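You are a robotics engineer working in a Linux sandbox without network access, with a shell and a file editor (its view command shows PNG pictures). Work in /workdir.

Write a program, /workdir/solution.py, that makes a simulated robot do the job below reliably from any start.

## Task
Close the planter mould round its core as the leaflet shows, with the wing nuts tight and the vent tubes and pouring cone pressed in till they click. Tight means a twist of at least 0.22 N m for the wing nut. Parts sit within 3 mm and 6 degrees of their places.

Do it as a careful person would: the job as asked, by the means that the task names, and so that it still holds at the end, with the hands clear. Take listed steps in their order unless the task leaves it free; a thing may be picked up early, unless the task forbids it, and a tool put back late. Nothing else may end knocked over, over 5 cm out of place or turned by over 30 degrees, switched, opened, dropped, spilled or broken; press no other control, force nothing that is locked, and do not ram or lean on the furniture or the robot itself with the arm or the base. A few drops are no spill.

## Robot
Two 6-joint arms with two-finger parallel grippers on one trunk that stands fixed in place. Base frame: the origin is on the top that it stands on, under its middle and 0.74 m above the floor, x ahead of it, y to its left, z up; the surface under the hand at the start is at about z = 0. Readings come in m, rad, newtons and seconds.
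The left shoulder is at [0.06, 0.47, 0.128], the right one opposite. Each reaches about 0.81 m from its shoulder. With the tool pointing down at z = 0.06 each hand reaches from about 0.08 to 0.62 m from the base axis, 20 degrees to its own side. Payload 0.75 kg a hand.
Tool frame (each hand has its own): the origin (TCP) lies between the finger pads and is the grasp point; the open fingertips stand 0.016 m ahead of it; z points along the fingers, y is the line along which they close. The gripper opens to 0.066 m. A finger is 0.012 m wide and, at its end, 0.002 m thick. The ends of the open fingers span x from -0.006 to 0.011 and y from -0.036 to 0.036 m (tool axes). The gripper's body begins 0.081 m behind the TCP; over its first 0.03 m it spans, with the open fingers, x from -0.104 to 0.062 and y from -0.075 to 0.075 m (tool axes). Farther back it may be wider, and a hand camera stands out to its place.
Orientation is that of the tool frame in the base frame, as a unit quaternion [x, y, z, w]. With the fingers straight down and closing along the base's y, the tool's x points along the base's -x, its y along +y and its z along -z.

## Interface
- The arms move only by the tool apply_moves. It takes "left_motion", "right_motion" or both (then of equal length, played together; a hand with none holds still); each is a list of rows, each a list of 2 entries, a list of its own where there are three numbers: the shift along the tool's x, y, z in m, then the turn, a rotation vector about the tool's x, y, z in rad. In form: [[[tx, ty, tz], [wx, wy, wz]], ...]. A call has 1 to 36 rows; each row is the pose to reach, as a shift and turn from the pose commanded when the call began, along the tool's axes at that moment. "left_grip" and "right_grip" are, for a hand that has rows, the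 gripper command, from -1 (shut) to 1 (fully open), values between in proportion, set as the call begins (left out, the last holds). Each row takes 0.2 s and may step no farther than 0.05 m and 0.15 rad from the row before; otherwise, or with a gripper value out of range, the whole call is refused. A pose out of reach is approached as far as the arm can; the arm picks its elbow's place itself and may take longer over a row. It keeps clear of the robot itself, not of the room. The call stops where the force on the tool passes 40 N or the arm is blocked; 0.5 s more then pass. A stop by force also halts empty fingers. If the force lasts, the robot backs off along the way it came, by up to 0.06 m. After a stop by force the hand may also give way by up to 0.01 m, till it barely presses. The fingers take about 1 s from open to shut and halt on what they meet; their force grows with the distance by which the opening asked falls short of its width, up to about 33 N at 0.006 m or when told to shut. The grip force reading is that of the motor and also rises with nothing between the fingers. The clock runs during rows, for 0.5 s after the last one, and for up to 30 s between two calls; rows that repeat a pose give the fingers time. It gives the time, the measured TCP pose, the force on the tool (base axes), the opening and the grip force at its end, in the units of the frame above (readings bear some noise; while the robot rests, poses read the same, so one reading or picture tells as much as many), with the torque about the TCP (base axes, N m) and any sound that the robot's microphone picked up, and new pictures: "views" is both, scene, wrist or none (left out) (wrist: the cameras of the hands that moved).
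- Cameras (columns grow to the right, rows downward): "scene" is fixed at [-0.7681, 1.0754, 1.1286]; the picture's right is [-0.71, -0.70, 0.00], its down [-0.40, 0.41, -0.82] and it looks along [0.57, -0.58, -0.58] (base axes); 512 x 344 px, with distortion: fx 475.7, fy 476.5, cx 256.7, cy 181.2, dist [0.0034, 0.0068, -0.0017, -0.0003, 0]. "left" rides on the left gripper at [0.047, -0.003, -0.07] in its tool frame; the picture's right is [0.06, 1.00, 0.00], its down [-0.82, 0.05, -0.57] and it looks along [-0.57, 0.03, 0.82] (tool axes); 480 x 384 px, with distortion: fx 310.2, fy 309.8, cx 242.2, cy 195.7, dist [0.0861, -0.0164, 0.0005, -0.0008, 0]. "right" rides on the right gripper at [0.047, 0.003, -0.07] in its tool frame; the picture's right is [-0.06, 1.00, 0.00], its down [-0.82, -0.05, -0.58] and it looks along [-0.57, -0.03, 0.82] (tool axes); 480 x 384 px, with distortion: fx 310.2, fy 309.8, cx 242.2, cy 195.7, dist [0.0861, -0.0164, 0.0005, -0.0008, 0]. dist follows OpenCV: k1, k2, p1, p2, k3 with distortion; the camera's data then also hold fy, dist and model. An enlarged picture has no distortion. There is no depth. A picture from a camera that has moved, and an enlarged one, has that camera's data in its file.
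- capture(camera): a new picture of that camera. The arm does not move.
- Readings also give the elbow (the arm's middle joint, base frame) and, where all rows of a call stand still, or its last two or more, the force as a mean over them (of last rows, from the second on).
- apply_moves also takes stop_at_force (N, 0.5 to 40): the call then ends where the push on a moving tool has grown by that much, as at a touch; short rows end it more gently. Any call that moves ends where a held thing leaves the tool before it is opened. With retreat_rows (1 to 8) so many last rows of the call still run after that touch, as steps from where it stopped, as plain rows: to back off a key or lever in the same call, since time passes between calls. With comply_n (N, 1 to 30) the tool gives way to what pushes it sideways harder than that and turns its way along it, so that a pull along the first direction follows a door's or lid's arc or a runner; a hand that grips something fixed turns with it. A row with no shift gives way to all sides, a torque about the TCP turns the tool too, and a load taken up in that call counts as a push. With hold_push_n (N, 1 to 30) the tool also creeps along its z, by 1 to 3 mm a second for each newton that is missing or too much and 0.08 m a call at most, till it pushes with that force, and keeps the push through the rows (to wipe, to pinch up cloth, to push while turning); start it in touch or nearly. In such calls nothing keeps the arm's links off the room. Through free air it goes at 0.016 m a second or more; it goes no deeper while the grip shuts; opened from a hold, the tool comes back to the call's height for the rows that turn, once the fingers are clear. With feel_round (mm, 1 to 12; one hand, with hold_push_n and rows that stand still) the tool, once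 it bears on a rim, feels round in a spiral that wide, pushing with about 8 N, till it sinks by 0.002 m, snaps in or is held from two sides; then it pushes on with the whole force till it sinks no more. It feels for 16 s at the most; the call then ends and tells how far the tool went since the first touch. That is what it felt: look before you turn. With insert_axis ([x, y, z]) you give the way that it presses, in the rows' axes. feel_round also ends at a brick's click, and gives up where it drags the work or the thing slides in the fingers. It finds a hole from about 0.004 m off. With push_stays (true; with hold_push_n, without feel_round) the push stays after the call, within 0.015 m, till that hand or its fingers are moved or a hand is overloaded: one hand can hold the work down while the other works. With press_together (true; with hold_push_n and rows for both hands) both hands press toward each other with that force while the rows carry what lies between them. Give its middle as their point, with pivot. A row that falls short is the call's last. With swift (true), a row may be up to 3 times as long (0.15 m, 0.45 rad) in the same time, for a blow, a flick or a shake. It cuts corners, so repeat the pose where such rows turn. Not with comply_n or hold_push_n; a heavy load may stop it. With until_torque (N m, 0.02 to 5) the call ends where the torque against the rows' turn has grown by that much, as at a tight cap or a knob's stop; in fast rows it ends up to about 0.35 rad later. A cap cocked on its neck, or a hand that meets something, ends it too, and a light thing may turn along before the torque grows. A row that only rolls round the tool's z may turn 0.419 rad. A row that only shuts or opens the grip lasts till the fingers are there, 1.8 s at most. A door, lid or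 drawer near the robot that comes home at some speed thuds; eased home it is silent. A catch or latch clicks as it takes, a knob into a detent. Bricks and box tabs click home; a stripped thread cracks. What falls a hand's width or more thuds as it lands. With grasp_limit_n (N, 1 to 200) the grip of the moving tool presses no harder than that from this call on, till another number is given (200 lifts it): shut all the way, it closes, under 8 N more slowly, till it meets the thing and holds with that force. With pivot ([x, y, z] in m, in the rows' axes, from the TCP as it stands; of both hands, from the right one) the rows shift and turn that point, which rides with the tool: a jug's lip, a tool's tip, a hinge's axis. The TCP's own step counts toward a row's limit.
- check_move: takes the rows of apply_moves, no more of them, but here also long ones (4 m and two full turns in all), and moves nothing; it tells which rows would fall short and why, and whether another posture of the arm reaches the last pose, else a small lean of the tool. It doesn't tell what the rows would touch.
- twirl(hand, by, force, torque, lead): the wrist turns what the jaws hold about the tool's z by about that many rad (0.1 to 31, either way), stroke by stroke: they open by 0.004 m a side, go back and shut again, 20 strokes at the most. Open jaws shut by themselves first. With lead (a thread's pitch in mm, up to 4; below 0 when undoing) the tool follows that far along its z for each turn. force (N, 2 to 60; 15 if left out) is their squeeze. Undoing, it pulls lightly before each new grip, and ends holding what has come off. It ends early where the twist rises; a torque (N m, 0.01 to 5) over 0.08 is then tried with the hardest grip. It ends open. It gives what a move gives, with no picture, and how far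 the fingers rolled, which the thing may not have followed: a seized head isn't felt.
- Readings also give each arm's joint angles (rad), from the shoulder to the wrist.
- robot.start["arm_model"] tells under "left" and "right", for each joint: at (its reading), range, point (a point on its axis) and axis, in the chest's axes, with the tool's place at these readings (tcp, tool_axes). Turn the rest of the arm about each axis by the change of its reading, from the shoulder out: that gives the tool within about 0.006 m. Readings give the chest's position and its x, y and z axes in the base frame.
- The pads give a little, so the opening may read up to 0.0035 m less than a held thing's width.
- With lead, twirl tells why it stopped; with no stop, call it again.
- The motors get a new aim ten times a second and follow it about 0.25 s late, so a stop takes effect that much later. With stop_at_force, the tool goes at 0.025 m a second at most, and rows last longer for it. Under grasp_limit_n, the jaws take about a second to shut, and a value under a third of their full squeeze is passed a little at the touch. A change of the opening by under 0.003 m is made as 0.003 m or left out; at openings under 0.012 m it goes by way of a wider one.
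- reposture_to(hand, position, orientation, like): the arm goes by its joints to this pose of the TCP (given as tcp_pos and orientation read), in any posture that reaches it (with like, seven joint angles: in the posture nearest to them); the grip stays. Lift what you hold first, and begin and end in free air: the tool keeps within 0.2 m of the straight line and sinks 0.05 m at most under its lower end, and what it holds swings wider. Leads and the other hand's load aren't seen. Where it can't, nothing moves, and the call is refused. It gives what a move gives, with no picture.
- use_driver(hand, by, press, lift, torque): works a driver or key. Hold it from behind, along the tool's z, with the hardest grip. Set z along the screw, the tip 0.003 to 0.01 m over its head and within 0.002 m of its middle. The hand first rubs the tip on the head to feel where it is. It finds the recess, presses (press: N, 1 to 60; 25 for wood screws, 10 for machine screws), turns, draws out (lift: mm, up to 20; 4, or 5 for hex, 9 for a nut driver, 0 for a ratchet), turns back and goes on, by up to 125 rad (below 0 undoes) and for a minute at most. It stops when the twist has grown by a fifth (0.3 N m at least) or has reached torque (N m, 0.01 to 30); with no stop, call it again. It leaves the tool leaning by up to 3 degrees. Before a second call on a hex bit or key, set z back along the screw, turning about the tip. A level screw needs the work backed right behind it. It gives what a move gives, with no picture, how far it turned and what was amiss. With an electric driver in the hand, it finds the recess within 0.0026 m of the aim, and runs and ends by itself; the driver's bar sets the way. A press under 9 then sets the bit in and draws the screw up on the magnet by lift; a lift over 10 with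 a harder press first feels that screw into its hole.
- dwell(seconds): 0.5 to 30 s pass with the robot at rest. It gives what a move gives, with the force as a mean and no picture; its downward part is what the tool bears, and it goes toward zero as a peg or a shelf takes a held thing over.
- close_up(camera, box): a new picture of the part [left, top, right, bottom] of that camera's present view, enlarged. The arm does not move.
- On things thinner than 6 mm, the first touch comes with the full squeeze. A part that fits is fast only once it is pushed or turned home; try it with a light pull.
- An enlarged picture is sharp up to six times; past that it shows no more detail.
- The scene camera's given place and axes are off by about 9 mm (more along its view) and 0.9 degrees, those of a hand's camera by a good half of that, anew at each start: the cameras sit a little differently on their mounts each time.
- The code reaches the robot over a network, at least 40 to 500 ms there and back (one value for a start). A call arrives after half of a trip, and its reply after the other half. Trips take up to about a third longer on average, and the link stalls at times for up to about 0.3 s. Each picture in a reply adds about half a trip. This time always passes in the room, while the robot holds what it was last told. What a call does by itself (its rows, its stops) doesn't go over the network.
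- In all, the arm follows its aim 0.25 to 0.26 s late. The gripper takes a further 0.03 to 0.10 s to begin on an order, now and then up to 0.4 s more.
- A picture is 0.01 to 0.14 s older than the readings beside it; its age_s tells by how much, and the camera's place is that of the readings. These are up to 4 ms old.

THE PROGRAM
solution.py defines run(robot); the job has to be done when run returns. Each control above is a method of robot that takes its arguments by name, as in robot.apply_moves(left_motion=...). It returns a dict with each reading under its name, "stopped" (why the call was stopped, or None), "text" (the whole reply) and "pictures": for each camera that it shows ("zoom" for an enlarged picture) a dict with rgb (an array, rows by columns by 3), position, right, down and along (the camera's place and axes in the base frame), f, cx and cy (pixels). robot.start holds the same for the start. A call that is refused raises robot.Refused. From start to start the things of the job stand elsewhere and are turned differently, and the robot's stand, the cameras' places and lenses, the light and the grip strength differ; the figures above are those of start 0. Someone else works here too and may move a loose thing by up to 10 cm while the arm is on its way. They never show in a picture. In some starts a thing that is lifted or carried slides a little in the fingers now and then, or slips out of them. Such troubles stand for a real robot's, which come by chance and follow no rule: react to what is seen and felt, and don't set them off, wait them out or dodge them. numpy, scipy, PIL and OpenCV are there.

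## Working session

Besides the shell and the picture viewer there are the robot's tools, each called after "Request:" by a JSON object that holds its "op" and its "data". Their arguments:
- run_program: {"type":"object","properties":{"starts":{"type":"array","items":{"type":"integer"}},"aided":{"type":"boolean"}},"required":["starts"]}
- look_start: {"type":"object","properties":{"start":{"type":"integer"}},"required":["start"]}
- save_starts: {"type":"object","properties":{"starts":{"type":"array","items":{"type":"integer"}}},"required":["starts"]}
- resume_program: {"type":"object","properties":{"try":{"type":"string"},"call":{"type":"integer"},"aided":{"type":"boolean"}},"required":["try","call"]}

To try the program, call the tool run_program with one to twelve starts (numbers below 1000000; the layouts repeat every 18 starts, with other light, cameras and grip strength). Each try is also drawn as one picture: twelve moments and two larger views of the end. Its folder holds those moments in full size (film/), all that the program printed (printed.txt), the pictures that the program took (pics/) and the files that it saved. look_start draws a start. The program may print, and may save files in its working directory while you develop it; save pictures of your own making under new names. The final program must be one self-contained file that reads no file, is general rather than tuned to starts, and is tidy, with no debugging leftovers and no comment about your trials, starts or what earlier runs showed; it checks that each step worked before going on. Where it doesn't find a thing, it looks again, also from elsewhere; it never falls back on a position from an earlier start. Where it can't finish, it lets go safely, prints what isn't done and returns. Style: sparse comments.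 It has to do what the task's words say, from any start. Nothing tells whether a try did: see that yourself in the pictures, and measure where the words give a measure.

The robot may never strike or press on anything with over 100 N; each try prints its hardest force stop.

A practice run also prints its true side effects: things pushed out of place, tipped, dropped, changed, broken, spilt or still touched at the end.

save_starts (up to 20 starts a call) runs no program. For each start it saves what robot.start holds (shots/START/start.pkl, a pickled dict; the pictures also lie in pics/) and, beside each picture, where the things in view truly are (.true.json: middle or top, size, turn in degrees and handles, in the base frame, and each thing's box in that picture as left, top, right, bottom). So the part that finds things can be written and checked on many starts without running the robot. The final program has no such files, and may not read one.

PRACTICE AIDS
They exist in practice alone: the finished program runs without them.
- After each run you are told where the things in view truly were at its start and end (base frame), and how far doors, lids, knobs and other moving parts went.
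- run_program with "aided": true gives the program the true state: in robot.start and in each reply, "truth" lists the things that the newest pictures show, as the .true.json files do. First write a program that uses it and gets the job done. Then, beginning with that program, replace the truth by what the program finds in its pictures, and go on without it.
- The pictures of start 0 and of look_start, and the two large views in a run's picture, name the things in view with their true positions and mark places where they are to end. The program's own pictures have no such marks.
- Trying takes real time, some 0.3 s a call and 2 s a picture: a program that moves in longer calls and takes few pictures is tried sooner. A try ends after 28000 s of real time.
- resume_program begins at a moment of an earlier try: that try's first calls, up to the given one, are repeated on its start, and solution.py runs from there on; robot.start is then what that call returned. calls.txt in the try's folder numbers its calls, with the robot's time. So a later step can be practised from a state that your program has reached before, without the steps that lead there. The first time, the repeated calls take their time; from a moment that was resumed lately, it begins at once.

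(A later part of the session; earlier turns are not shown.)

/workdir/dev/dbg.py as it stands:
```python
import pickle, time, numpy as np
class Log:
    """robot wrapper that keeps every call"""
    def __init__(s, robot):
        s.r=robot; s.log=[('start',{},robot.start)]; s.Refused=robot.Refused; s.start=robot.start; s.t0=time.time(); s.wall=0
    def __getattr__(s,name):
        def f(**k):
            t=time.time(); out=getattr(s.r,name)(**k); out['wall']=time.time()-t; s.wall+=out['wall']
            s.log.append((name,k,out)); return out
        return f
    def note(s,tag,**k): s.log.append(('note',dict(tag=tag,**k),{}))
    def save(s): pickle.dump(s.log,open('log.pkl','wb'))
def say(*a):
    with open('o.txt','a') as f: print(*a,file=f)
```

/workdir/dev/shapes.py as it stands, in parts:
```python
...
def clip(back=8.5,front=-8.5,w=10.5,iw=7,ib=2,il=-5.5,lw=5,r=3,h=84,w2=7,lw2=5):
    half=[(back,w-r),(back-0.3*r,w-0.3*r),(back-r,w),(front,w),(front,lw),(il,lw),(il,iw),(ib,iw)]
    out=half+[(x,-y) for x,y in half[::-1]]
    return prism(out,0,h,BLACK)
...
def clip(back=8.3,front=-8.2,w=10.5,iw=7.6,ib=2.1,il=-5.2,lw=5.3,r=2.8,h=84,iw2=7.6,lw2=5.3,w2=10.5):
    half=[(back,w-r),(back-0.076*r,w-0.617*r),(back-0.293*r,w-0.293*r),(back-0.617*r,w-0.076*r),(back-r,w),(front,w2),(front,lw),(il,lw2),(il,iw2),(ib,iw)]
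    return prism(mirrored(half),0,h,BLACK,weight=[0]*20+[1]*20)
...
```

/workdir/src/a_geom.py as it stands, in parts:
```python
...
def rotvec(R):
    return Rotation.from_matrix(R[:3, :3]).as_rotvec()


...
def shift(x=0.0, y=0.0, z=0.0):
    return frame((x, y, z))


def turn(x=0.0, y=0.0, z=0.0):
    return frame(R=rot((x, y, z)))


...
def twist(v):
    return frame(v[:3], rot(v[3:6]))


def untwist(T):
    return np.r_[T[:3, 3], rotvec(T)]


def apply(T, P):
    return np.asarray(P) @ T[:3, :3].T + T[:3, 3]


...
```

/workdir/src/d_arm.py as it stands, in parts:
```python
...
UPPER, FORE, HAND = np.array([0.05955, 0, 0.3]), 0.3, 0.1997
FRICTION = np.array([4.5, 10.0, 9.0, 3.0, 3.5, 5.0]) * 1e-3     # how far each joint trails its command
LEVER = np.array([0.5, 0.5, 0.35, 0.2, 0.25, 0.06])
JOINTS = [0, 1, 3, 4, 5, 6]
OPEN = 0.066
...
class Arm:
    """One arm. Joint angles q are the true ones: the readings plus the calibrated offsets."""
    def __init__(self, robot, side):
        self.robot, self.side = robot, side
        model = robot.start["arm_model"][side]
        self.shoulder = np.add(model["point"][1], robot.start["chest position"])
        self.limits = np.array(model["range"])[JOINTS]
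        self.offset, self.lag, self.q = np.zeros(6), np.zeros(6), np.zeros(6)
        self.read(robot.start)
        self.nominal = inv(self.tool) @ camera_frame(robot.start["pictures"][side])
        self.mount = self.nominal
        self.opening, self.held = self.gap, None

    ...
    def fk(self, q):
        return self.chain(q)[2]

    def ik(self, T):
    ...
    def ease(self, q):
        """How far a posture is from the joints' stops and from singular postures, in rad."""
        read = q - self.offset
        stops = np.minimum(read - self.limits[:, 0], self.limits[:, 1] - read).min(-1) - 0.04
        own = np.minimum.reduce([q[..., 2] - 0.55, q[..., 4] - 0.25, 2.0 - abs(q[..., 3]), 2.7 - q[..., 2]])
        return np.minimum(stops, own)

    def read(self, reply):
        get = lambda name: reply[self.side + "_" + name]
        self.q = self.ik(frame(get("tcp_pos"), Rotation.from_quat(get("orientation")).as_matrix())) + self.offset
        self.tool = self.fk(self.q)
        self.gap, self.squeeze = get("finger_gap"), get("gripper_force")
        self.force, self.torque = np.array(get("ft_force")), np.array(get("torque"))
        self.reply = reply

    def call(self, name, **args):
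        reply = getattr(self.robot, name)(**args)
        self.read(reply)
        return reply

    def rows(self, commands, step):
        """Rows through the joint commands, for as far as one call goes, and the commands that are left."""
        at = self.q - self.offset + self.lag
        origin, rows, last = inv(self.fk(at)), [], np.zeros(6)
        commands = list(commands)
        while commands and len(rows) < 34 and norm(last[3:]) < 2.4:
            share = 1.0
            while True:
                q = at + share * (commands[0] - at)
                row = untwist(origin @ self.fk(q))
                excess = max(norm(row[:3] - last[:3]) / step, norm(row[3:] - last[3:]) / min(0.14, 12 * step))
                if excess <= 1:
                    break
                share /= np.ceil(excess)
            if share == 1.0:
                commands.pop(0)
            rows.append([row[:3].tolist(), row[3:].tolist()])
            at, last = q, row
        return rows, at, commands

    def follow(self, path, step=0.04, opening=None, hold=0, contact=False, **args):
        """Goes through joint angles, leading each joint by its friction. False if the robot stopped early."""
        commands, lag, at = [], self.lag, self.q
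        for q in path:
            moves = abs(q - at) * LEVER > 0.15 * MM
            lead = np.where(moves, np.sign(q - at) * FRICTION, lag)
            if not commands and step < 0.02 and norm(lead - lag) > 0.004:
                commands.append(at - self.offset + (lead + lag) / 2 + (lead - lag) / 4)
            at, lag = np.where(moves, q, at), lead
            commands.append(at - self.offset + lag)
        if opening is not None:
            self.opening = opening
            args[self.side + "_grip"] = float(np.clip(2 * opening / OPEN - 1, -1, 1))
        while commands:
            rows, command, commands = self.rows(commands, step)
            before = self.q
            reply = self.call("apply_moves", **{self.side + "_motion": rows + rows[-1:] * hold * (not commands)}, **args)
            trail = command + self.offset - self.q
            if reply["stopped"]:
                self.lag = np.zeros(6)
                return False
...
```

```bash
cd /workdir; cat > solution.py <<'E'
import sys; sys.path.insert(0,'/workdir/dev')
from eng import *
from dbg import *
def run(robot):
    r=Log(robot); rng=np.random.default_rng(0)
    try:
        a=Arm(r,'left'); C=a.tool.copy()
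        def go(T,n=1,hold=0,**k):
            nonlocal C
            u=untwist(inv(C)@T); rows=[[(u[:3]*i/n).tolist(),(u[3:]*i/n).tolist()] for i in range(1,n+1)]
            a.call('apply_moves',left_motion=rows+rows[-1:]*hold,**k); C=T
        T=a.fk(np.array([-1.05,.2,1.4,0,1.54,0]))
        go(T,n=12)
        def series(name,us):
            q0=a.q.copy(); C0=C.copy(); T0=a.tool.copy(); out=[]
            for u in us:
                go(C0@twist(np.array(u,float)*1e-3)); out.append(np.r_[(a.q-q0)*1e3,untwist(inv(T0)@a.tool)[:3]*1e4,C[:3,:3].T@a.force])
            out=np.array(out); say(name)
            for j,n in enumerate('j1 j2 j3 j4 j5 j6 x y z Fx Fy Fz'.split()): 
                if np.ptp(out[:,j])>2.5: say(' ',n,' '.join('%d'%round(x) for x in out[:,j]))
        series('tiny x',[[.01*(i%2+1),0,0,0,0,0] for i in range(14)])
        series('tiny ry',[[0,0,0,0,.02*(i%2+1),0] for i in range(14)])
        series('x .25',[[.25*i,0,0,0,0,0] for i in range(1,29)])
        series('ry 1',[[0,0,0,0,i,0] for i in range(1,29)])
        series('rz 1',[[0,0,0,0,0,i] for i in range(1,29)])
    finally: r.save()
E
```

```text
(no output)
```

Request:
{"op": "run_program", "data": {"starts": [3], "aided": true}}

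```text
start 3: the program ran to its end; ended at 98 s after 113 calls; force stops 0; side effects: none; picture: runs/016_start3/film.png
truly, at the start (base frame, m): mould plate middle [0.285, 0.02, 0.063], turned 167.0 degrees; mould core middle [0.47, -0.034, 0.035], turned -32.0 degrees; mould quarter middle [0.231, 0.222, 0.045], turned -58.0 degrees; mould quarter middle [0.022, 0.331, 0.045], turned 49.0 degrees; flange clip middle [0.305, 0.392, 0.047], turned 95.0 degrees; mould quarter middle [0.408, 0.23, 0.045], turned -45.0 degrees; flange clip middle [0.356, 0.396, 0.047], turned 95.0 degrees; mould quarter middle [0.597, 0.331, 0.045], turned -50.0 degrees; flange clip middle [0.408, 0.401, 0.047], turned 95.0 degrees; mould lid middle [0.152, -0.24, 0.015], turned 31.0 degrees; wing nut middle [0.51, -0.267, 0.009], turned -19.0 degrees; vent tube middle [0.332, -0.348, 0.007], turned 136.0 degrees; wing nut middle [0.327, -0.147, 0.009], turned -90.0 degrees; vent tube middle [0.309, -0.265, 0.007], turned -132.0 degrees; wing nut middle [0.517, -0.101, 0.009], turned 174.0 degrees; vent tube middle [0.354, -0.427, 0.007], turned -93.0 degrees
truly, at the end (base frame, m): mould plate middle [0.285, 0.02, 0.063], turned 167.0 degrees; mould core middle [0.47, -0.034, 0.035], turned -32.0 degrees; mould quarter middle [0.231, 0.222, 0.045], turned -58.0 degrees; mould quarter middle [0.022, 0.331, 0.045], turned 49.0 degrees; flange clip middle [0.305, 0.392, 0.047], turned 95.0 degrees; mould quarter middle [0.408, 0.23, 0.045], turned -45.0 degrees; flange clip middle [0.356, 0.396, 0.047], turned 95.0 degrees; mould quarter middle [0.597, 0.331, 0.045], turned -50.0 degrees; flange clip middle [0.408, 0.401, 0.047], turned 95.0 degrees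; mould lid middle [0.152, -0.24, 0.015], turned 31.0 degrees; wing nut middle [0.51, -0.267, 0.009], turned -19.0 degrees; vent tube middle [0.332, -0.348, 0.007], turned 136.0 degrees; wing nut middle [0.327, -0.147, 0.009], turned -90.0 degrees; vent tube middle [0.309, -0.265, 0.007], turned -132.0 degrees; wing nut middle [0.517, -0.101, 0.009], turned 174.0 degrees; vent tube middle [0.354, -0.427, 0.007], turned -93.0 degrees
```

```bash
cd /workdir; for d in $(ls -d runs/*|tail -1); do cat $d/o.txt; done
```

```text
tiny x
  j2 -1 -1 -1 -2 -2 -2 -2 -3 -3 -3 -3 -3 -3 -4
  j3 2 2 2 3 3 4 4 4 4 4 5 5 5 4
  x 2 3 3 5 5 6 7 7 8 8 9 10 10 10
  y 0 -1 -2 -2 -3 -5 -4 -5 -6 -6 -6 -7 -7 -8
  z 2 2 2 1 1 2 1 1 1 0 0 -1 -1 -2
  Fx -12 -12 -11 -11 -10 -10 -11 -9 -9 -8 -9 -9 -7 -8
tiny ry
  j2 0 0 0 0 0 0 -1 -2 -3 -3 -3 -3 -3 -4
  j3 0 0 0 0 0 0 0 2 3 3 3 3 3 3
  j5 0 0 0 0 0 1 0 -3 -3 -3 -3 -3 -3 -3
  j6 0 0 0 0 0 0 -1 -1 -1 -1 1 1 1 1
  x -1 0 1 1 1 1 2 2 2 3 3 4 4 5
  y -1 0 -1 -1 -2 -2 -3 -3 -3 -3 -4 -3 -3 -4
  z 1 0 0 -1 -1 -2 -2 -3 -3 -4 -4 -4 -4 -5
  Fx -6 -8 -8 -6 -7 -6 -5 -6 -5 -6 -5 -5 -5 -5
x .25
  j2 0 0 0 -1 -1 -1 -1 -2 -2 -1 -1 -4 -4 -4 -4 -5 -7 -7 -8 -11 -11 -12 -12 -13 -13 -16 -16 -18
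  j3 0 0 0 1 1 1 2 2 3 4 5 9 9 9 9 10 14 15 15 17 18 18 19 20 20 24 24 27
  j5 0 0 0 0 0 0 0 0 -1 1 1 -1 -1 0 0 -1 -3 -3 -3 -3 -4 -4 -2 -3 -3 -4 -4 -4
  x 0 0 0 2 2 3 4 5 6 11 12 19 21 21 21 22 29 30 31 37 38 39 44 45 46 55 56 62
  y 0 -1 -1 -1 -1 -2 -2 -2 -2 -4 -3 -4 -4 -4 -4 -4 -6 -7 -8 -6 -7 -6 -6 -6 -7 -9 -8 -11
  z 0 0 0 -1 -1 -1 -1 -1 -1 9 9 11 11 10 10 10 13 13 12 5 6 5 6 6 6 6 5 4
  Fx -4 -10 -10 -9 -9 -9 -9 -10 -9 -12 -11 -12 -8 -9 -11 -10 -12 -9 -9 -11 -12 -9 -12 -12 -10 -11 -7 -12
  Fz 0 -2 -2 -2 -3 -2 -3 -2 -3 -3 -2 -3 -1 0 -2 -2 -2 0 -1 -3 -2 -2 -2 -2 -2 -2 0 -2
ry 1
  j2 0 0 -2 -2 -3 -3 -3 -3 -3 -3 -3 -3 -3 -3 -3 -3 -3 -4 -3 -4 -4 -4 -4 -4 -4 -4 0 0
  j3 0 1 4 4 5 4 4 4 5 4 4 5 4 3 3 2 1 2 1 -1 -4 -4 -5 -5 -6 -8 -13 -13
  j4 0 0 1 3 3 3 3 3 3 3 3 1 1 1 1 1 1 2 2 2 2 2 2 2 2 3 3 3
  j5 0 0 -4 -2 0 0 1 1 0 1 1 9 9 10 10 11 11 10 10 19 21 21 21 22 22 27 29 29
  x 0 1 2 4 12 12 12 12 13 13 13 29 29 29 29 27 27 26 25 37 36 37 35 36 35 41 31 30
  y -1 0 1 2 3 3 3 3 3 3 3 3 3 3 3 3 3 2 3 2 3 3 3 3 2 2 1 1
  z 0 0 4 3 3 2 1 1 1 0 0 0 -2 -3 -5 -6 -8 -9 -10 -23 -30 -30 -31 -32 -33 -39 -41 -41
  Fx -11 -8 -7 -6 -2 -2 -6 -7 -5 -6 -5 6 6 5 4 4 4 4 1 8 5 7 7 7 6 10 7 7
  Fy 1 0 0 1 1 0 0 -1 0 0 2 0 1 0 0 -1 1 0 0 1 0 1 1 1 0 0 1 0
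  Fz -1 -1 -2 0 2 2 -1 -1 -3 -2 -1 5 4 4 4 5 4 4 2 5 1 4 3 3 2 4 3 3
rz 1
  j2 0 0 1 1 3 1 1 2 2 2 2 3 3 3 3 3 3 3 4 4 4 4 4 4 4 4 4 5
  j3 -1 -1 -2 -2 -5 -4 -4 -4 -5 -5 -6 -6 -6 -6 -7 -7 -6 -6 -7 -7 -7 -7 -7 -7 -7 -7 -7 -8
  j5 0 1 1 1 7 4 4 5 5 5 5 5 5 5 6 5 5 4 5 5 5 5 5 5 5 5 4 6
  j6 0 0 0 0 1 1 1 1 1 1 3 3 3 3 2 16 16 16 16 16 16 16 16 21 21 21 21 23
  x -1 -1 -2 -2 1 0 0 -1 -2 -2 -3 -4 -4 -4 -5 -5 -5 -6 -7 -7 -8 -8 -8 -8 -8 -8 -8 -8
  y 0 0 0 0 0 -1 -1 -2 -2 -1 -2 -2 -2 -2 -3 -3 -3 -3 -3 -3 -4 -4 -4 -4 -4 -4 -4 -4
  z -1 -1 -2 -2 -5 -6 -6 -7 -7 -8 -8 -8 -8 -8 -8 -8 -7 -4 -5 -5 -5 -5 -4 -4 -4 -4 -3 -3
  Fx 6 7 6 6 8 7 8 7 7 6 6 5 2 4 4 1 8 9 8 7 2 2 1 1 1 2 1 1
  Fz 2 3 3 2 5 3 3 3 2 3 2 2 0 1 0 0 3 3 2 3 0 0 0 0 0 0 0 -1
```

```bash
cd /workdir; python3 - <<'E'
s=open('solution.py').read()
i=s.index("        series('tiny x'"); j=s.index("    finally")
s=s[:i]+"""        series('ry',[[0,0,0,0,i,0] for i in list(range(1,50))+list(range(48,0,-1))])
        say(Rotation.from_matrix(C[:3,:3]).as_quat(),C[:3,3])
        go(a.fk(np.array([0,.2,1.4,0,1.54,0])),n=12)
        series('ry',[[0,0,0,0,i,0] for i in range(1,50)])
        series('rx',[[0,0,0,i,0,0] for i in range(1,50)])
        say(Rotation.from_matrix(C[:3,:3]).as_quat(),C[:3,3])
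        series('x',[[.2*i,0,0,0,0,0] for i in range(1,50)])
"""+s[j:]
s=s.replace("if np.ptp(out[:,j])>2.5: say(' ',n,' '.join('%d'%round(x) for x in out[:,j]))","if n in ('j4','j5','x','y') and np.ptp(out[:,j])>12: say(' ',n,' '.join('%d:%d'%(i+2,round(x)) for i,x in enumerate(np.diff(out[:,j])) if abs(x)>2.5))")
open('solution.py','w').write(s)
E
```

```text
(no output)
```

Request:
{"op": "run_program", "data": {"starts": [14]}}

```text
start 14: the program ran to its end; ended at 197 s after 246 calls; force stops 0; side effects: none; picture: runs/017_start14/film.png
truly, at the start (base frame, m): mould plate middle [0.31, 0.008, 0.063], turned -90.0 degrees; mould core middle [0.5, 0.069, 0.035], turned 166.0 degrees; mould quarter middle [0.344, 0.511, 0.045], turned 125.0 degrees; flange clip middle [0.247, 0.384, 0.047], turned 90.0 degrees; mould quarter middle [0.335, 0.284, 0.045], turned 125.0 degrees; flange clip middle [0.299, 0.384, 0.047], turned 90.0 degrees; mould quarter middle [0.445, 0.174, 0.045], turned -114.0 degrees; flange clip middle [0.351, 0.384, 0.047], turned 90.0 degrees; mould quarter middle [0.525, 0.322, 0.045], turned 26.0 degrees; flange clip middle [0.403, 0.384, 0.047], turned 90.0 degrees; mould lid middle [0.265, -0.198, 0.015], turned -94.0 degrees; wing nut middle [0.22, -0.31, 0.009], turned 176.0 degrees; vent tube middle [0.438, 0.05, 0.007], turned 73.0 degrees; wing nut middle [0.419, -0.5, 0.009], turned 51.0 degrees; vent tube middle [0.319, -0.477, 0.007], turned 73.0 degrees; wing nut middle [0.263, -0.47, 0.009], turned -113.0 degrees
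truly, at the end (base frame, m): mould plate middle [0.31, 0.008, 0.063], turned -90.0 degrees; mould core middle [0.5, 0.069, 0.035], turned 166.0 degrees; mould quarter middle [0.344, 0.511, 0.045], turned 125.0 degrees; flange clip middle [0.247, 0.384, 0.047], turned 90.0 degrees; mould quarter middle [0.335, 0.284, 0.045], turned 125.0 degrees; flange clip middle [0.299, 0.384, 0.047], turned 90.0 degrees; mould quarter middle [0.445, 0.174, 0.045], turned -114.0 degrees; flange clip middle [0.351, 0.384, 0.047], turned 90.0 degrees; mould quarter middle [0.525, 0.322, 0.045], turned 26.0 degrees; flange clip middle [0.403, 0.384, 0.047], turned 90.0 degrees; mould lid middle [0.265, -0.198, 0.015], turned -94.0 degrees; wing nut middle [0.22, -0.31, 0.009], turned 176.0 degrees; vent tube middle [0.438, 0.05, 0.007], turned 73.0 degrees; wing nut middle [0.419, -0.5, 0.009], turned 51.0 degrees; vent tube middle [0.319, -0.477, 0.007], turned 73.0 degrees; wing nut middle [0.263, -0.47, 0.009], turned -113.0 degrees
```

```bash
cd /workdir; for d in $(ls -d runs/*|tail -1); do cat $d/o.txt; done
```

```text
ry
  j5 11:7 18:7 19:-3 21:5 26:7 33:3 37:20 38:-5 46:5 48:3 50:-3 56:-6 62:-6 66:-6 73:-12 81:-5 83:-3 86:-4 91:-3 92:-4
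  x 10:4 11:12 12:-3 33:5 38:-7 43:6 46:5 52:-4 56:-8 62:-9 66:-5 73:-11 81:-8 83:-4 92:-7 97:-3
  y 11:8 12:-3 26:4 27:-3 52:-3 56:4
[ 0.5012  0.8653 -0.0001  0.0003] [0.268  0.1073 0.2016]
ry
  j5 7:7 15:10 23:7 27:3 32:15 45:9
  x 3:-7 7:12 15:12 23:4 27:3 28:-3 31:-3 32:-3 42:4 45:13 46:-4 48:-5
  y 42:-5
rx
  j4 10:-4 15:-4 23:-4 26:-4 32:-6 40:-4
  x 3:3 26:7 32:-8 41:4 47:-3
  y 4:-3 10:-6 12:-4 15:-5 19:4 20:5 23:-6 26:5 32:-9 48:-4
[-0.0006  0.9994 -0.0245 -0.0237] [0.4781 0.47   0.2016]
x
  j5 8:-3 28:-5
  x 7:3 8:6 17:3 23:3 26:10 33:13 39:4 43:3 46:5 49:3
  y 2:-3 6:3 43:-3
```

```bash
cd /workdir; cat > solution.py <<'E'
import sys; sys.path.insert(0,'/workdir/dev')
from eng import *
from dbg import *
def run(robot):
    r=Log(robot); rng=np.random.default_rng(0)
    try:
        a=Arm(r,'left'); C=a.tool.copy()
        def go(T,n=1,hold=0,**k):
            nonlocal C
            u=untwist(inv(C)@T); rows=[[(u[:3]*i/n).tolist(),(u[3:]*i/n).tolist()] for i in range(1,n+1)]
            a.call('apply_moves',left_motion=rows+rows[-1:]*hold,**k); C=T
        q0=np.array([-1.05,.2,1.4,0,1.54,0])
        go(a.fk(q0),n=12)
        for s,steps in ((np.array([0,0,0,1,1,1.]),[0]*8+list(range(1,21))),(np.array([1,1,-1,0,0,0.]),[0]*6+list(range(1,17)))):
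            A=[];B=[]
            for i in steps:
                go(a.fk(q0+s*(40+i)*1e-3)); B.append((a.q-q0)*1e3)
                go(a.fk(q0)); A.append((a.q-q0)*1e3)
            for j in np.nonzero(s)[0]:
                say('B j%d'%(j+1),' '.join('%d'%round(x[j]*s[j]) for x in B))
                say('A j%d'%(j+1),' '.join('%d'%round(x[j]*s[j]) for x in A))
    finally: r.save()
E
```

```text
(no output)
```

Request:
{"op": "run_program", "data": {"starts": [14], "aided": true}}

```text
start 14: the program ran to its end; ended at 82 s after 101 calls; force stops 0; side effects: none; picture: runs/018_start14/film.png
truly, at the start (base frame, m): mould plate middle [0.31, 0.008, 0.063], turned -90.0 degrees; mould core middle [0.5, 0.069, 0.035], turned 166.0 degrees; mould quarter middle [0.344, 0.511, 0.045], turned 125.0 degrees; flange clip middle [0.247, 0.384, 0.047], turned 90.0 degrees; mould quarter middle [0.335, 0.284, 0.045], turned 125.0 degrees; flange clip middle [0.299, 0.384, 0.047], turned 90.0 degrees; mould quarter middle [0.445, 0.174, 0.045], turned -114.0 degrees; flange clip middle [0.351, 0.384, 0.047], turned 90.0 degrees; mould quarter middle [0.525, 0.322, 0.045], turned 26.0 degrees; flange clip middle [0.403, 0.384, 0.047], turned 90.0 degrees; mould lid middle [0.265, -0.198, 0.015], turned -94.0 degrees; wing nut middle [0.22, -0.31, 0.009], turned 176.0 degrees; vent tube middle [0.438, 0.05, 0.007], turned 73.0 degrees; wing nut middle [0.419, -0.5, 0.009], turned 51.0 degrees; vent tube middle [0.319, -0.477, 0.007], turned 73.0 degrees; wing nut middle [0.263, -0.47, 0.009], turned -113.0 degrees
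truly, at the end (base frame, m): mould plate middle [0.31, 0.008, 0.063], turned -90.0 degrees; mould core middle [0.5, 0.069, 0.035], turned 166.0 degrees; mould quarter middle [0.344, 0.511, 0.045], turned 125.0 degrees; flange clip middle [0.247, 0.384, 0.047], turned 90.0 degrees; mould quarter middle [0.335, 0.284, 0.045], turned 125.0 degrees; flange clip middle [0.299, 0.384, 0.047], turned 90.0 degrees; mould quarter middle [0.445, 0.174, 0.045], turned -114.0 degrees; flange clip middle [0.351, 0.384, 0.047], turned 90.0 degrees; mould quarter middle [0.525, 0.322, 0.045], turned 26.0 degrees; flange clip middle [0.403, 0.384, 0.047], turned 90.0 degrees; mould lid middle [0.265, -0.198, 0.015], turned -94.0 degrees; wing nut middle [0.22, -0.31, 0.009], turned 176.0 degrees; vent tube middle [0.438, 0.05, 0.007], turned 73.0 degrees; wing nut middle [0.419, -0.5, 0.009], turned 51.0 degrees; vent tube middle [0.319, -0.477, 0.007], turned 73.0 degrees; wing nut middle [0.263, -0.47, 0.009], turned -113.0 degrees
```

```bash
cd /workdir; for d in $(ls -d runs/*|tail -1); do cat $d/o.txt; done
```

```text
B j4 51 47 52 49 52 49 51 51 52 52 54 55 55 58 59 59 61 64 61 64 63 63 66 66 69 66 72 71
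A j4 22 19 20 15 19 23 21 17 24 18 22 18 18 21 20 17 21 18 23 17 17 19 20 20 24 21 20 21
B j5 39 39 36 37 43 33 38 36 36 37 41 38 42 35 40 38 37 41 41 45 47 47 54 54 48 50 50 47
A j5 2 4 10 12 5 2 5 4 3 2 0 0 -2 0 -4 -1 -1 0 0 2 1 2 8 1 -2 -1 -1 -3
B j6 25 34 24 29 24 27 24 23 26 33 29 27 36 37 33 33 34 35 35 42 41 43 40 41 42 46 45 45
A j6 -6 3 3 2 -2 -6 -5 3 -5 3 -1 -5 -5 2 3 -2 -1 -1 -2 3 3 3 3 2 -7 -2 0 -7
B j1 28 30 30 33 34 36 35 36 36 40 37 41 43 46 44 43 43 46 49 53 53 52
A j1 -6 -5 0 2 -2 -3 -2 0 1 -2 1 0 0 0 -1 -5 -2 0 1 3 -5 -2
B j2 34 29 34 34 36 33 40 38 36 37 40 45 44 46 46 43 44 38 45 47 48 51
A j2 12 11 20 15 12 16 16 17 15 13 20 17 16 22 20 13 12 12 16 15 14 19
B j3 19 14 22 20 22 21 30 25 24 27 28 36 35 29 33 29 36 24 32 34 40 41
A j3 -6 -9 3 -6 -8 1 3 -1 -1 -2 4 3 -2 4 2 -4 -4 -6 -1 1 -2 2
```

```bash
cd /workdir; python3 - <<'E'
s=open('src/d_arm.py').read()
s=s.replace('''FRICTION = np.array([4.5, 10.0, 9.0, 3.0, 3.5, 5.0]) * 1e-3     # how far each joint trails its command
LEVER = np.array([0.5, 0.5, 0.35, 0.2, 0.25, 0.06])
''','''NUDGE = 0.011       # a joint takes no notice of a much smaller change of its command
SUBSETS = [np.nonzero([k >> j & 1 for j in range(6)])[0] for k in range(1, 64)]
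''')
s=s.replace('''        self.offset, self.lag, self.q = np.zeros(6), np.zeros(6), np.zeros(6)
        self.read(robot.start)
''','''        self.offset, self.sag, self.way, self.friction = np.zeros((4, 6))
        self.read(robot.start)
        self.command, self.trust = self.q, 0
''')
i=s.index("    def rows(")
s=s[:i]+'''    def rows(self, commands, step):
        """Rows through the joint commands, for as far as one call goes, and the commands that are left."""
        origin, rows, last = inv(self.fk(self.command)), [], np.zeros(6)
        commands = list(commands)
        while commands and len(rows) < 32 and norm(last[3:]) < 2.4:
            share = 1.0
            while True:
                q = self.command + share * (commands[0] - self.command)
                row = untwist(origin @ self.fk(q))
                excess = max(norm(row[:3] - last[:3]) / step, norm(row[3:] - last[3:]) / min(0.14, 12 * step))
                if excess <= 1:
                    break
                share /= np.ceil(excess)
            if share == 1.0:
                commands.pop(0)
            rows.append([row[:3].tolist(), row[3:].tolist()])
            self.command, last = q, row
        return rows, commands

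    def send(self, commands, step=0.045, opening=None, **args):
        """False if the robot stopped early."""
        if opening is not None:
            self.opening = opening
            args[self.side + "_grip"] = float(np.clip(2 * opening / OPEN - 1, -1, 1))
        while len(commands):
            rows, commands = self.rows(commands, step)
            if self.call("apply_moves", **{self.side + "_motion": rows}, **args)["stopped"]:
                self.forget()
                return False
        return True

    def forget(self):
        """For after the robot has changed the commanded pose by itself."""
        self.way = np.zeros(6)
        self.command, self.trust = self.q - self.offset + self.sag, 0

    def aim(self, q, way):
        return q - self.offset + self.sag + way * self.friction

    def learn(self, moved):
        gain = max(0.4, 1 / (1 + self.trust))
        self.sag = self.sag + gain * moved * (self.command - self.aim(self.q, self.way))
        self.trust += moved.mean()

    def follow(self, path, touching=False, **args):
        """Goes through joint angles, leading each joint by its friction."""
        commands, at, command, run = [], self.q, self.command, np.zeros(6)
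        for q in path:
            moves = abs(q - at) > 0.004
            way = np.where(moves, np.sign(q - at), self.way)
            if not commands:
                commands.append(command + 0.8 * (way - self.way) * self.friction)
            run = np.where(way == self.way, run, 0) + moves * abs(q - at)
            at, command, self.way = np.where(moves, q, at), np.where(moves, self.aim(q, way), command), way
            commands.append(command)
        done = self.send(commands, **args)
        if done and not touching:
            self.learn(run > NUDGE)
        return done

    def jacobian(self, point):
        q = self.q + 1e-5 * np.eye(6)
        return np.array([np.r_[apply(T, point) - apply(self.tool, point), rotvec(T @ inv(self.tool))]
                         for T in self.fk(q)]).T / 1e-5

    def error(self, T, point=(0, 0, 0)):
        """The shift of a point of the tool and the turn that are missing to pose T, in base axes."""
        return np.r_[apply(T, point) - apply(self.tool, point), rotvec(T @ inv(self.tool))]

    def settle(self, T, point=(0, 0, 0), level=0.5 * MM, height=1.5 * MM, tilt=0.8 * DEG, tries=10):
        """Each move of a joint ends a little off by chance, so only the joints that matter are moved again."""
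        weight = 1 / np.array([level, level, height, tilt, tilt, tilt])
        for _ in range(tries):
            e = weight * self.error(T, point)
            if max(norm(e[:2]), abs(e[2]), norm(e[3:])) < 1:
                return True
            J = weight[:, None] * self.jacobian(point)
            plans = []
            for joints in SUBSETS:
                d = np.linalg.lstsq(J[:, joints], e, rcond=None)[0]
                plans.append((norm(e - J[:, joints] @ d) ** 2 + (0.0018 * norm(J[:, joints])) ** 2, joints, d))
            _, joints, d = min(plans, key=lambda plan: plan[0])
            change = np.zeros(6)
            change[joints] = d
            moved = change != 0
            self.way = np.where(moved, np.sign(change), self.way)
            command = np.where(moved, self.aim(self.q + change, self.way), self.command)
            short = moved & ((command - self.command) * self.way < NUDGE)
            back = np.where(short, np.minimum(command * self.way, self.command * self.way) - NUDGE, 0) * self.way
            back = np.where(short, back, self.command)
            if self.send([back, back, command] if short.any() else [command]):
                self.learn(moved)
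        return False

    def limber(self):
        """Measures how far each joint trails its command."""
        way, start, seen = np.array([1, -1, -1, 1, 1, 1]), self.command, []
        for k in range(7):
            self.send([start + way * 0.1 * (1 - k % 2)], step=0.015)
            seen.append(self.q)
        travel = np.mean(seen[::2], 0) - np.mean(seen[1::2], 0)
        self.friction, self.way = np.clip((0.1 - travel * way) / 2, 0.001, 0.04), way
        self.learn(np.ones(6))
'''
open('src/d_arm.py','w').write(s)
E
cat > solution.py <<'E'
import sys; sys.path.insert(0,'/workdir/dev')
from eng import *
from dbg import *
def run(robot):
    r=Log(robot); rng=np.random.default_rng(0)
    try:
        a=Arm(r,'left'); b=Arm(r,'right'); b.limber(); a.limber(); say(np.round(a.friction*1e3),np.round(b.friction*1e3))
        DOWN=turn(y=np.pi)
        for k in range(10):
            while True:
                T=shift(rng.uniform(.2,.4),rng.uniform(-.02,.15),.18)@turn(*rng.uniform(-.4,.4,2))@turn(z=rng.uniform(-2,2))@DOWN
                q=a.ik(T); qh=a.ik(shift(z=.04)@T)
                if min(a.ease(q),a.ease(qh))>0: break
            a.follow([qh]); e0=a.error(a.fk(qh))[:3]
            a.follow([a.ik(shift(z=z)@T) for z in (.03,.02,.01,0)],step=.01); e1=a.error(T)[:3]
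            n=len(r.log); P=(0,0,.05); ok=a.settle(T,P,level=.4*MM,height=2*MM); n=len(r.log)-n; e2=a.error(T,P)
            a.follow([a.q+[0,.016,0,0,0,0]],step=.005); e3=a.error(T,P)
            say(np.round(e0*1e3,1),np.round(e1*1e3,1),n,ok,np.round(e2[:3]*1e3,1),'ins',np.round(e3[:3]*1e3,1),'sag',np.round(a.sag*1e3).astype(int))
            a.follow([qh])
    finally: r.save()
E
```

```text
(no output)
```

Request:
{"op": "run_program", "data": {"starts": [14,2,3], "aided": true}}

```text
start 14: the program ran to its end; ended at 179 s after 125 calls; force stops 0; side effects: none; picture: runs/019_start14/film.png
truly, at the start (base frame, m): mould plate middle [0.31, 0.008, 0.063], turned -90.0 degrees; mould core middle [0.5, 0.069, 0.035], turned 166.0 degrees; mould quarter middle [0.344, 0.511, 0.045], turned 125.0 degrees; flange clip middle [0.247, 0.384, 0.047], turned 90.0 degrees; mould quarter middle [0.335, 0.284, 0.045], turned 125.0 degrees; flange clip middle [0.299, 0.384, 0.047], turned 90.0 degrees; mould quarter middle [0.445, 0.174, 0.045], turned -114.0 degrees; flange clip middle [0.351, 0.384, 0.047], turned 90.0 degrees; mould quarter middle [0.525, 0.322, 0.045], turned 26.0 degrees; flange clip middle [0.403, 0.384, 0.047], turned 90.0 degrees; mould lid middle [0.265, -0.198, 0.015], turned -94.0 degrees; wing nut middle [0.22, -0.31, 0.009], turned 176.0 degrees; vent tube middle [0.438, 0.05, 0.007], turned 73.0 degrees; wing nut middle [0.419, -0.5, 0.009], turned 51.0 degrees; vent tube middle [0.319, -0.477, 0.007], turned 73.0 degrees; wing nut middle [0.263, -0.47, 0.009], turned -113.0 degrees
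truly, at the end (base frame, m): mould plate middle [0.31, 0.008, 0.063], turned -90.0 degrees; mould core middle [0.5, 0.069, 0.035], turned 166.0 degrees; mould quarter middle [0.344, 0.511, 0.045], turned 125.0 degrees; flange clip middle [0.247, 0.384, 0.047], turned 90.0 degrees; mould quarter middle [0.335, 0.284, 0.045], turned 125.0 degrees; flange clip middle [0.299, 0.384, 0.047], turned 90.0 degrees; mould quarter middle [0.445, 0.174, 0.045], turned -114.0 degrees; flange clip middle [0.351, 0.384, 0.047], turned 90.0 degrees; mould quarter middle [0.525, 0.322, 0.045], turned 26.0 degrees; flange clip middle [0.403, 0.384, 0.047], turned 90.0 degrees; mould lid middle [0.265, -0.198, 0.015], turned -94.0 degrees; vent tube middle [0.438, 0.05, 0.007], turned 73.0 degrees; wing nut middle [0.419, -0.5, 0.009], turned 51.0 degrees; vent tube middle [0.319, -0.477, 0.007], turned 73.0 degrees; wing nut middle [0.263, -0.47, 0.009], turned -113.0 degrees; vent tube middle [0.49, -0.059, 0.007], turned 48.0 degrees

start 2: the program ran to its end; ended at 170 s after 117 calls; force stops 0; side effects: none; picture: runs/019_start2/film.png
truly, at the start (base frame, m): mould plate middle [0.287, 0.007, 0.063], turned 180.0 degrees; mould core middle [0.461, -0.077, 0.035], turned 121.0 degrees; mould quarter middle [0.381, 0.21, 0.045], turned -9.0 degrees; flange clip middle [0.228, 0.402, 0.047], turned 105.0 degrees; mould quarter middle [0.59, 0.389, 0.045], turned 169.0 degrees; mould quarter middle [0.101, 0.143, 0.045], turned -170.0 degrees; flange clip middle [0.329, 0.429, 0.047], turned 105.0 degrees; mould quarter middle [0.271, 0.214, 0.045], turned 42.0 degrees; flange clip middle [0.379, 0.442, 0.047], turned 105.0 degrees; mould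 lid middle [0.286, -0.197, 0.015], turned -88.0 degrees; wing nut middle [0.1, -0.267, 0.009], turned 35.0 degrees; vent tube middle [0.494, 0.031, 0.006], turned -87.0 degrees; wing nut middle [0.341, -0.316, 0.009], turned 101.0 degrees; vent tube middle [0.163, -0.224, 0.007], turned 97.0 degrees; vent tube middle [0.211, -0.332, 0.007], turned 133.0 degrees; wing nut middle [0.073, -0.323, 0.009], turned 176.0 degrees
truly, at the end (base frame, m): mould plate middle [0.287, 0.007, 0.063], turned 180.0 degrees; mould core middle [0.461, -0.077, 0.035], turned 121.0 degrees; mould quarter middle [0.381, 0.21, 0.045], turned -9.0 degrees; flange clip middle [0.228, 0.402, 0.047], turned 105.0 degrees; mould quarter middle [0.59, 0.389, 0.045], turned 169.0 degrees; flange clip middle [0.279, 0.415, 0.047], turned 105.0 degrees; mould quarter middle [0.101, 0.143, 0.045], turned -170.0 degrees; flange clip middle [0.329, 0.429, 0.047], turned 105.0 degrees; mould quarter middle [0.271, 0.214, 0.045], turned 42.0 degrees; flange clip middle [0.379, 0.442, 0.047], turned 105.0 degrees; mould lid middle [0.286, -0.197, 0.015], turned -88.0 degrees; wing nut middle [0.1, -0.267, 0.009], turned 35.0 degrees; vent tube middle [0.494, 0.031, 0.006], turned -87.0 degrees; wing nut middle [0.341, -0.316, 0.009], turned 101.0 degrees; vent tube middle [0.163, -0.224, 0.007], turned 97.0 degrees; wing nut middle [0.338, -0.377, 0.009], turned 58.0 degrees

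start 3: the program ran to its end; ended at 195 s after 130 calls; force stops 0; side effects: none; picture: runs/019_start3/film.png
truly, at the start (base frame, m): mould plate middle [0.285, 0.02, 0.063], turned 167.0 degrees; mould core middle [0.47, -0.034, 0.035], turned -32.0 degrees; mould quarter middle [0.231, 0.222, 0.045], turned -58.0 degrees; mould quarter middle [0.022, 0.331, 0.045], turned 49.0 degrees; flange clip middle [0.305, 0.392, 0.047], turned 95.0 degrees; mould quarter middle [0.408, 0.23, 0.045], turned -45.0 degrees; flange clip middle [0.356, 0.396, 0.047], turned 95.0 degrees; mould quarter middle [0.597, 0.331, 0.045], turned -50.0 degrees; flange clip middle [0.408, 0.401, 0.047], turned 95.0 degrees; mould lid middle [0.152, -0.24, 0.015], turned 31.0 degrees; wing nut middle [0.51, -0.267, 0.009], turned -19.0 degrees; vent tube middle [0.332, -0.348, 0.007], turned 136.0 degrees; wing nut middle [0.327, -0.147, 0.009], turned -90.0 degrees; vent tube middle [0.309, -0.265, 0.007], turned -132.0 degrees; wing nut middle [0.517, -0.101, 0.009], turned 174.0 degrees; vent tube middle [0.354, -0.427, 0.007], turned -93.0 degrees
truly, at the end (base frame, m): mould plate middle [0.285, 0.02, 0.063], turned 167.0 degrees; mould core middle [0.47, -0.034, 0.035], turned -32.0 degrees; mould quarter middle [0.231, 0.222, 0.045], turned -58.0 degrees; mould quarter middle [0.022, 0.331, 0.045], turned 49.0 degrees; mould quarter middle [0.408, 0.23, 0.045], turned -45.0 degrees; mould quarter middle [0.597, 0.331, 0.045], turned -50.0 degrees; flange clip middle [0.408, 0.401, 0.047], turned 95.0 degrees; mould lid middle [0.152, -0.24, 0.015], turned 31.0 degrees; wing nut middle [0.51, -0.267, 0.009], turned -19.0 degrees; vent tube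 middle [0.332, -0.348, 0.007], turned 136.0 degrees; wing nut middle [0.327, -0.147, 0.009], turned -90.0 degrees; vent tube middle [0.309, -0.265, 0.007], turned -132.0 degrees; wing nut middle [0.517, -0.101, 0.009], turned 174.0 degrees; vent tube middle [0.354, -0.427, 0.007], turned -93.0 degrees; wing nut middle [0.2, -0.397, 0.009], turned 60.0 degrees; vent tube middle [0.464, -0.178, 0.007], turned 60.0 degrees
```

```bash
cd /workdir; for d in $(ls -d runs/*|tail -3); do echo $d; cat $d/o.txt| sed 's/  */ /g'; done
```

```text
runs/019_start14
[ 3. 8. 10. 5. 3. 6.] [ 3. 8. 10. 5. 2. 4.]
[1.6 3.2 0.1] [-1.1 -0.1 1.8] 6 True [0.3 0.2 0.5] ins [ 0.4 -0.2 6. ] sag [ 4 -9 -5 -20 -4 13]
[2.2 1.4 0.3] [ 0.1 1.8 -0.9] 10 False [1. 0.3 0. ] ins [ 1.5 -0.6 5.9] sag [ 6 -8 -6 -14 0 9]
[ 0.9 1.2 -1.6] [-0.9 0.7 -1. ] 4 True [-0.2 0.1 1.6] ins [-1. 0.6 4.3] sag [ 7 -9 -1 -12 0 8]
[ 0.2 -0.3 -0.8] [-1.1 0.3 4.7] 6 True [ 0.2 -0.1 -1.2] ins [-0.9 2.3 3.5] sag [ 7 -10 3 -16 -3 7]
[0.7 0. 1.2] [-1.5 -0.7 4.9] 10 False [-1.2 0.2 -4.1] ins [-1.6 0.3 0.1] sag [ 8 -15 2 -16 -3 5]
[-1.5 -1.8 3.8] [-0.5 -0.9 4.3] 2 True [ 0.1 -0.2 -1. ] ins [-0.9 -0.7 1.9] sag [ 7 -17 0 -16 -3 5]
[-0.4 0.2 -1.4] [-0.9 0.1 -4.9] 10 False [-0.8 -2.3 0.2] ins [-0.5 0. 3.1] sag [ 7 -12 4 -18 -1 5]
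[ 0.7 0.1 -3.9] [-1.1 -1.5 -0.9] 10 False [-1.3 -0.3 1.8] ins [-1.1 -1.1 6.7] sag [ 5 -9 4 -14 -1 3]
[-0.6 0.2 -0.4] [-0.1 -1.3 5. ] 3 True [-0.3 0.1 -0.4] ins [-1.5 1. 2.5] sag [ 5 -14 5 -13 -3 3]
[-0.5 0.4 -2.4] [-0. 0.3 -3.6] 10 False [ 0.4 -0.3 2. ] ins [0.7 0.6 7.2] sag [ 5 -7 3 -13 0 7]
runs/019_start2
[2. 9. 8. 4. 2. 4.] [ 4. 11. 11. 5. 2. 5.]
[-0.9 -0.2 1.6] [-1.3 -1.3 1.5] 4 True [-0.3 0.1 0.6] ins [-0.4 0.2 8.4] sag [-2 -7 -2 -4 -6 2]
[ 2. 1.2 -1.6] [ 1.2 1.3 -1.4] 4 True [-0.1 -0.2 0.8] ins [-1.3 0.2 5.7] sag [ 1 -2 -1 -5 0 3]
[ 1. 1.7 -0.2] [-0.9 0.1 -1. ] 3 True [ 0.1 -0.2 0.9] ins [0.3 1.7 6.6] sag [ 1 -6 0 -3 -3 1]
[-0.1 -0.3 -1.2] [-0.5 0.8 0.7] 3 True [ 0.1 -0.2 1.7] ins [1.4 0.3 6.5] sag [ 1 -9 5 -4 -5 4]
[-3.4 -1.2 -1.4] [-0.1 0.1 3.7] 10 False [1. 0. 0.3] ins [ 1.8 -0.2 5.6] sag [ -2 -10 4 -4 -6 -1]
[-55.4 -26. 0.8] [-21.7 -7.6 -1.4] 10 False [-14.2 -3.7 -0.4] ins [-14.3 -3.6 -0.4] sag [-212 3 10 -9 37 65]
[ 36.8 -46.1 39.9] [ 0.5 -1.2 -6.5] 6 True [-0.1 0.2 0.3] ins [0.7 0.8 9. ] sag [-224 29 -85 -8 133 25]
[ 6.1 -6.9 -2.8] [ 0. 0.7 -2.9] 6 True [ 0.3 -0.1 -0.6] ins [-0.6 0.8 5.3] sag [-233 56 -127 21 152 1]
[ 6.9 -1.9 -2.4] [ 0.9 2.2 -9.7] 7 True [-0.2 -0.3 -0.4] ins [ 1.5 -0.8 6.5] sag [-230 21 -77 14 95 103]
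[ 3.9 -6.5 -2.7] [-2.9 0.2 -3.5] 10 False [ 1.3 -0.6 3.2] ins [0.9 1.1 8.6] sag [-238 59 -143 37 147 -39]
runs/019_start3
[ 2. 10. 8. 6. 2. 2.] [ 5. 11. 7. 5. 1. 5.]
[-3. 0.8 1.9] [-2.3 -0.9 -0.8] 1 True [-0.2 0. 0.3] ins [1.5 0.3 8.1] sag [ 1 -2 -3 -6 -1 4]
[ 0.9 1.4 -0.3] [-0.4 -0.5 -0.9] 4 True [0. 0.1 0.9] ins [1.3 1.4 5.3] sag [ 1 1 -7 -6 1 4]
[ 1.4 3.4 -0.3] [-0.4 -0.7 0.5] 10 False [-1. -0. -0.4] ins [-1.5 -1.4 3. ] sag [ 3 -2 -3 -1 5 1]
[ 0.4 -1.8 -2. ] [-0.5 1. 2.4] 10 False [-0.3 -1.9 1.3] ins [-1.6 -1.1 4.2] sag [ 3 -2 -3 -4 0 3]
[-0.1 -0.4 -1.5] [-2.6 0.3 2.2] 10 False [ 1.4 1.2 -0. ] ins [2. 2. 6.3] sag [ 2 -3 1 -1 -3 0]
[-1.3 -0. 2.4] [-0.4 0.1 2.3] 10 False [ 0.5 -0.1 -0.5] ins [1.1 1.2 3.9] sag [ 2 -1 3 -5 0 3]
[1.9 1.2 4.1] [ 1.8 -0.1 1.1] 10 False [ 0.1 -0.5 1.4] ins [-0.9 -0.7 9.1] sag [ 3 -2 -4 -6 -2 1]
[-1.1 0.8 -1.7] [-2. -0.8 2.3] 4 True [-0.2 -0.3 -0.1] ins [-2.4 0.3 3.9] sag [ 1 -4 -3 0 -2 -1]
[-0.1 1. -1.7] [0.8 0.7 2.4] 7 True [ 0.2 0.1 -0.8] ins [0.1 1.7 4.5] sag [ 1 -7 1 0 -3 2]
[-1. -1.6 1.4] [-1.7 -1.9 -0.7] 10 False [-0.9 -0. 0.5] ins [ 0.1 -0.3 6.6] sag [-1 -2 -4 3 2 -2]
```

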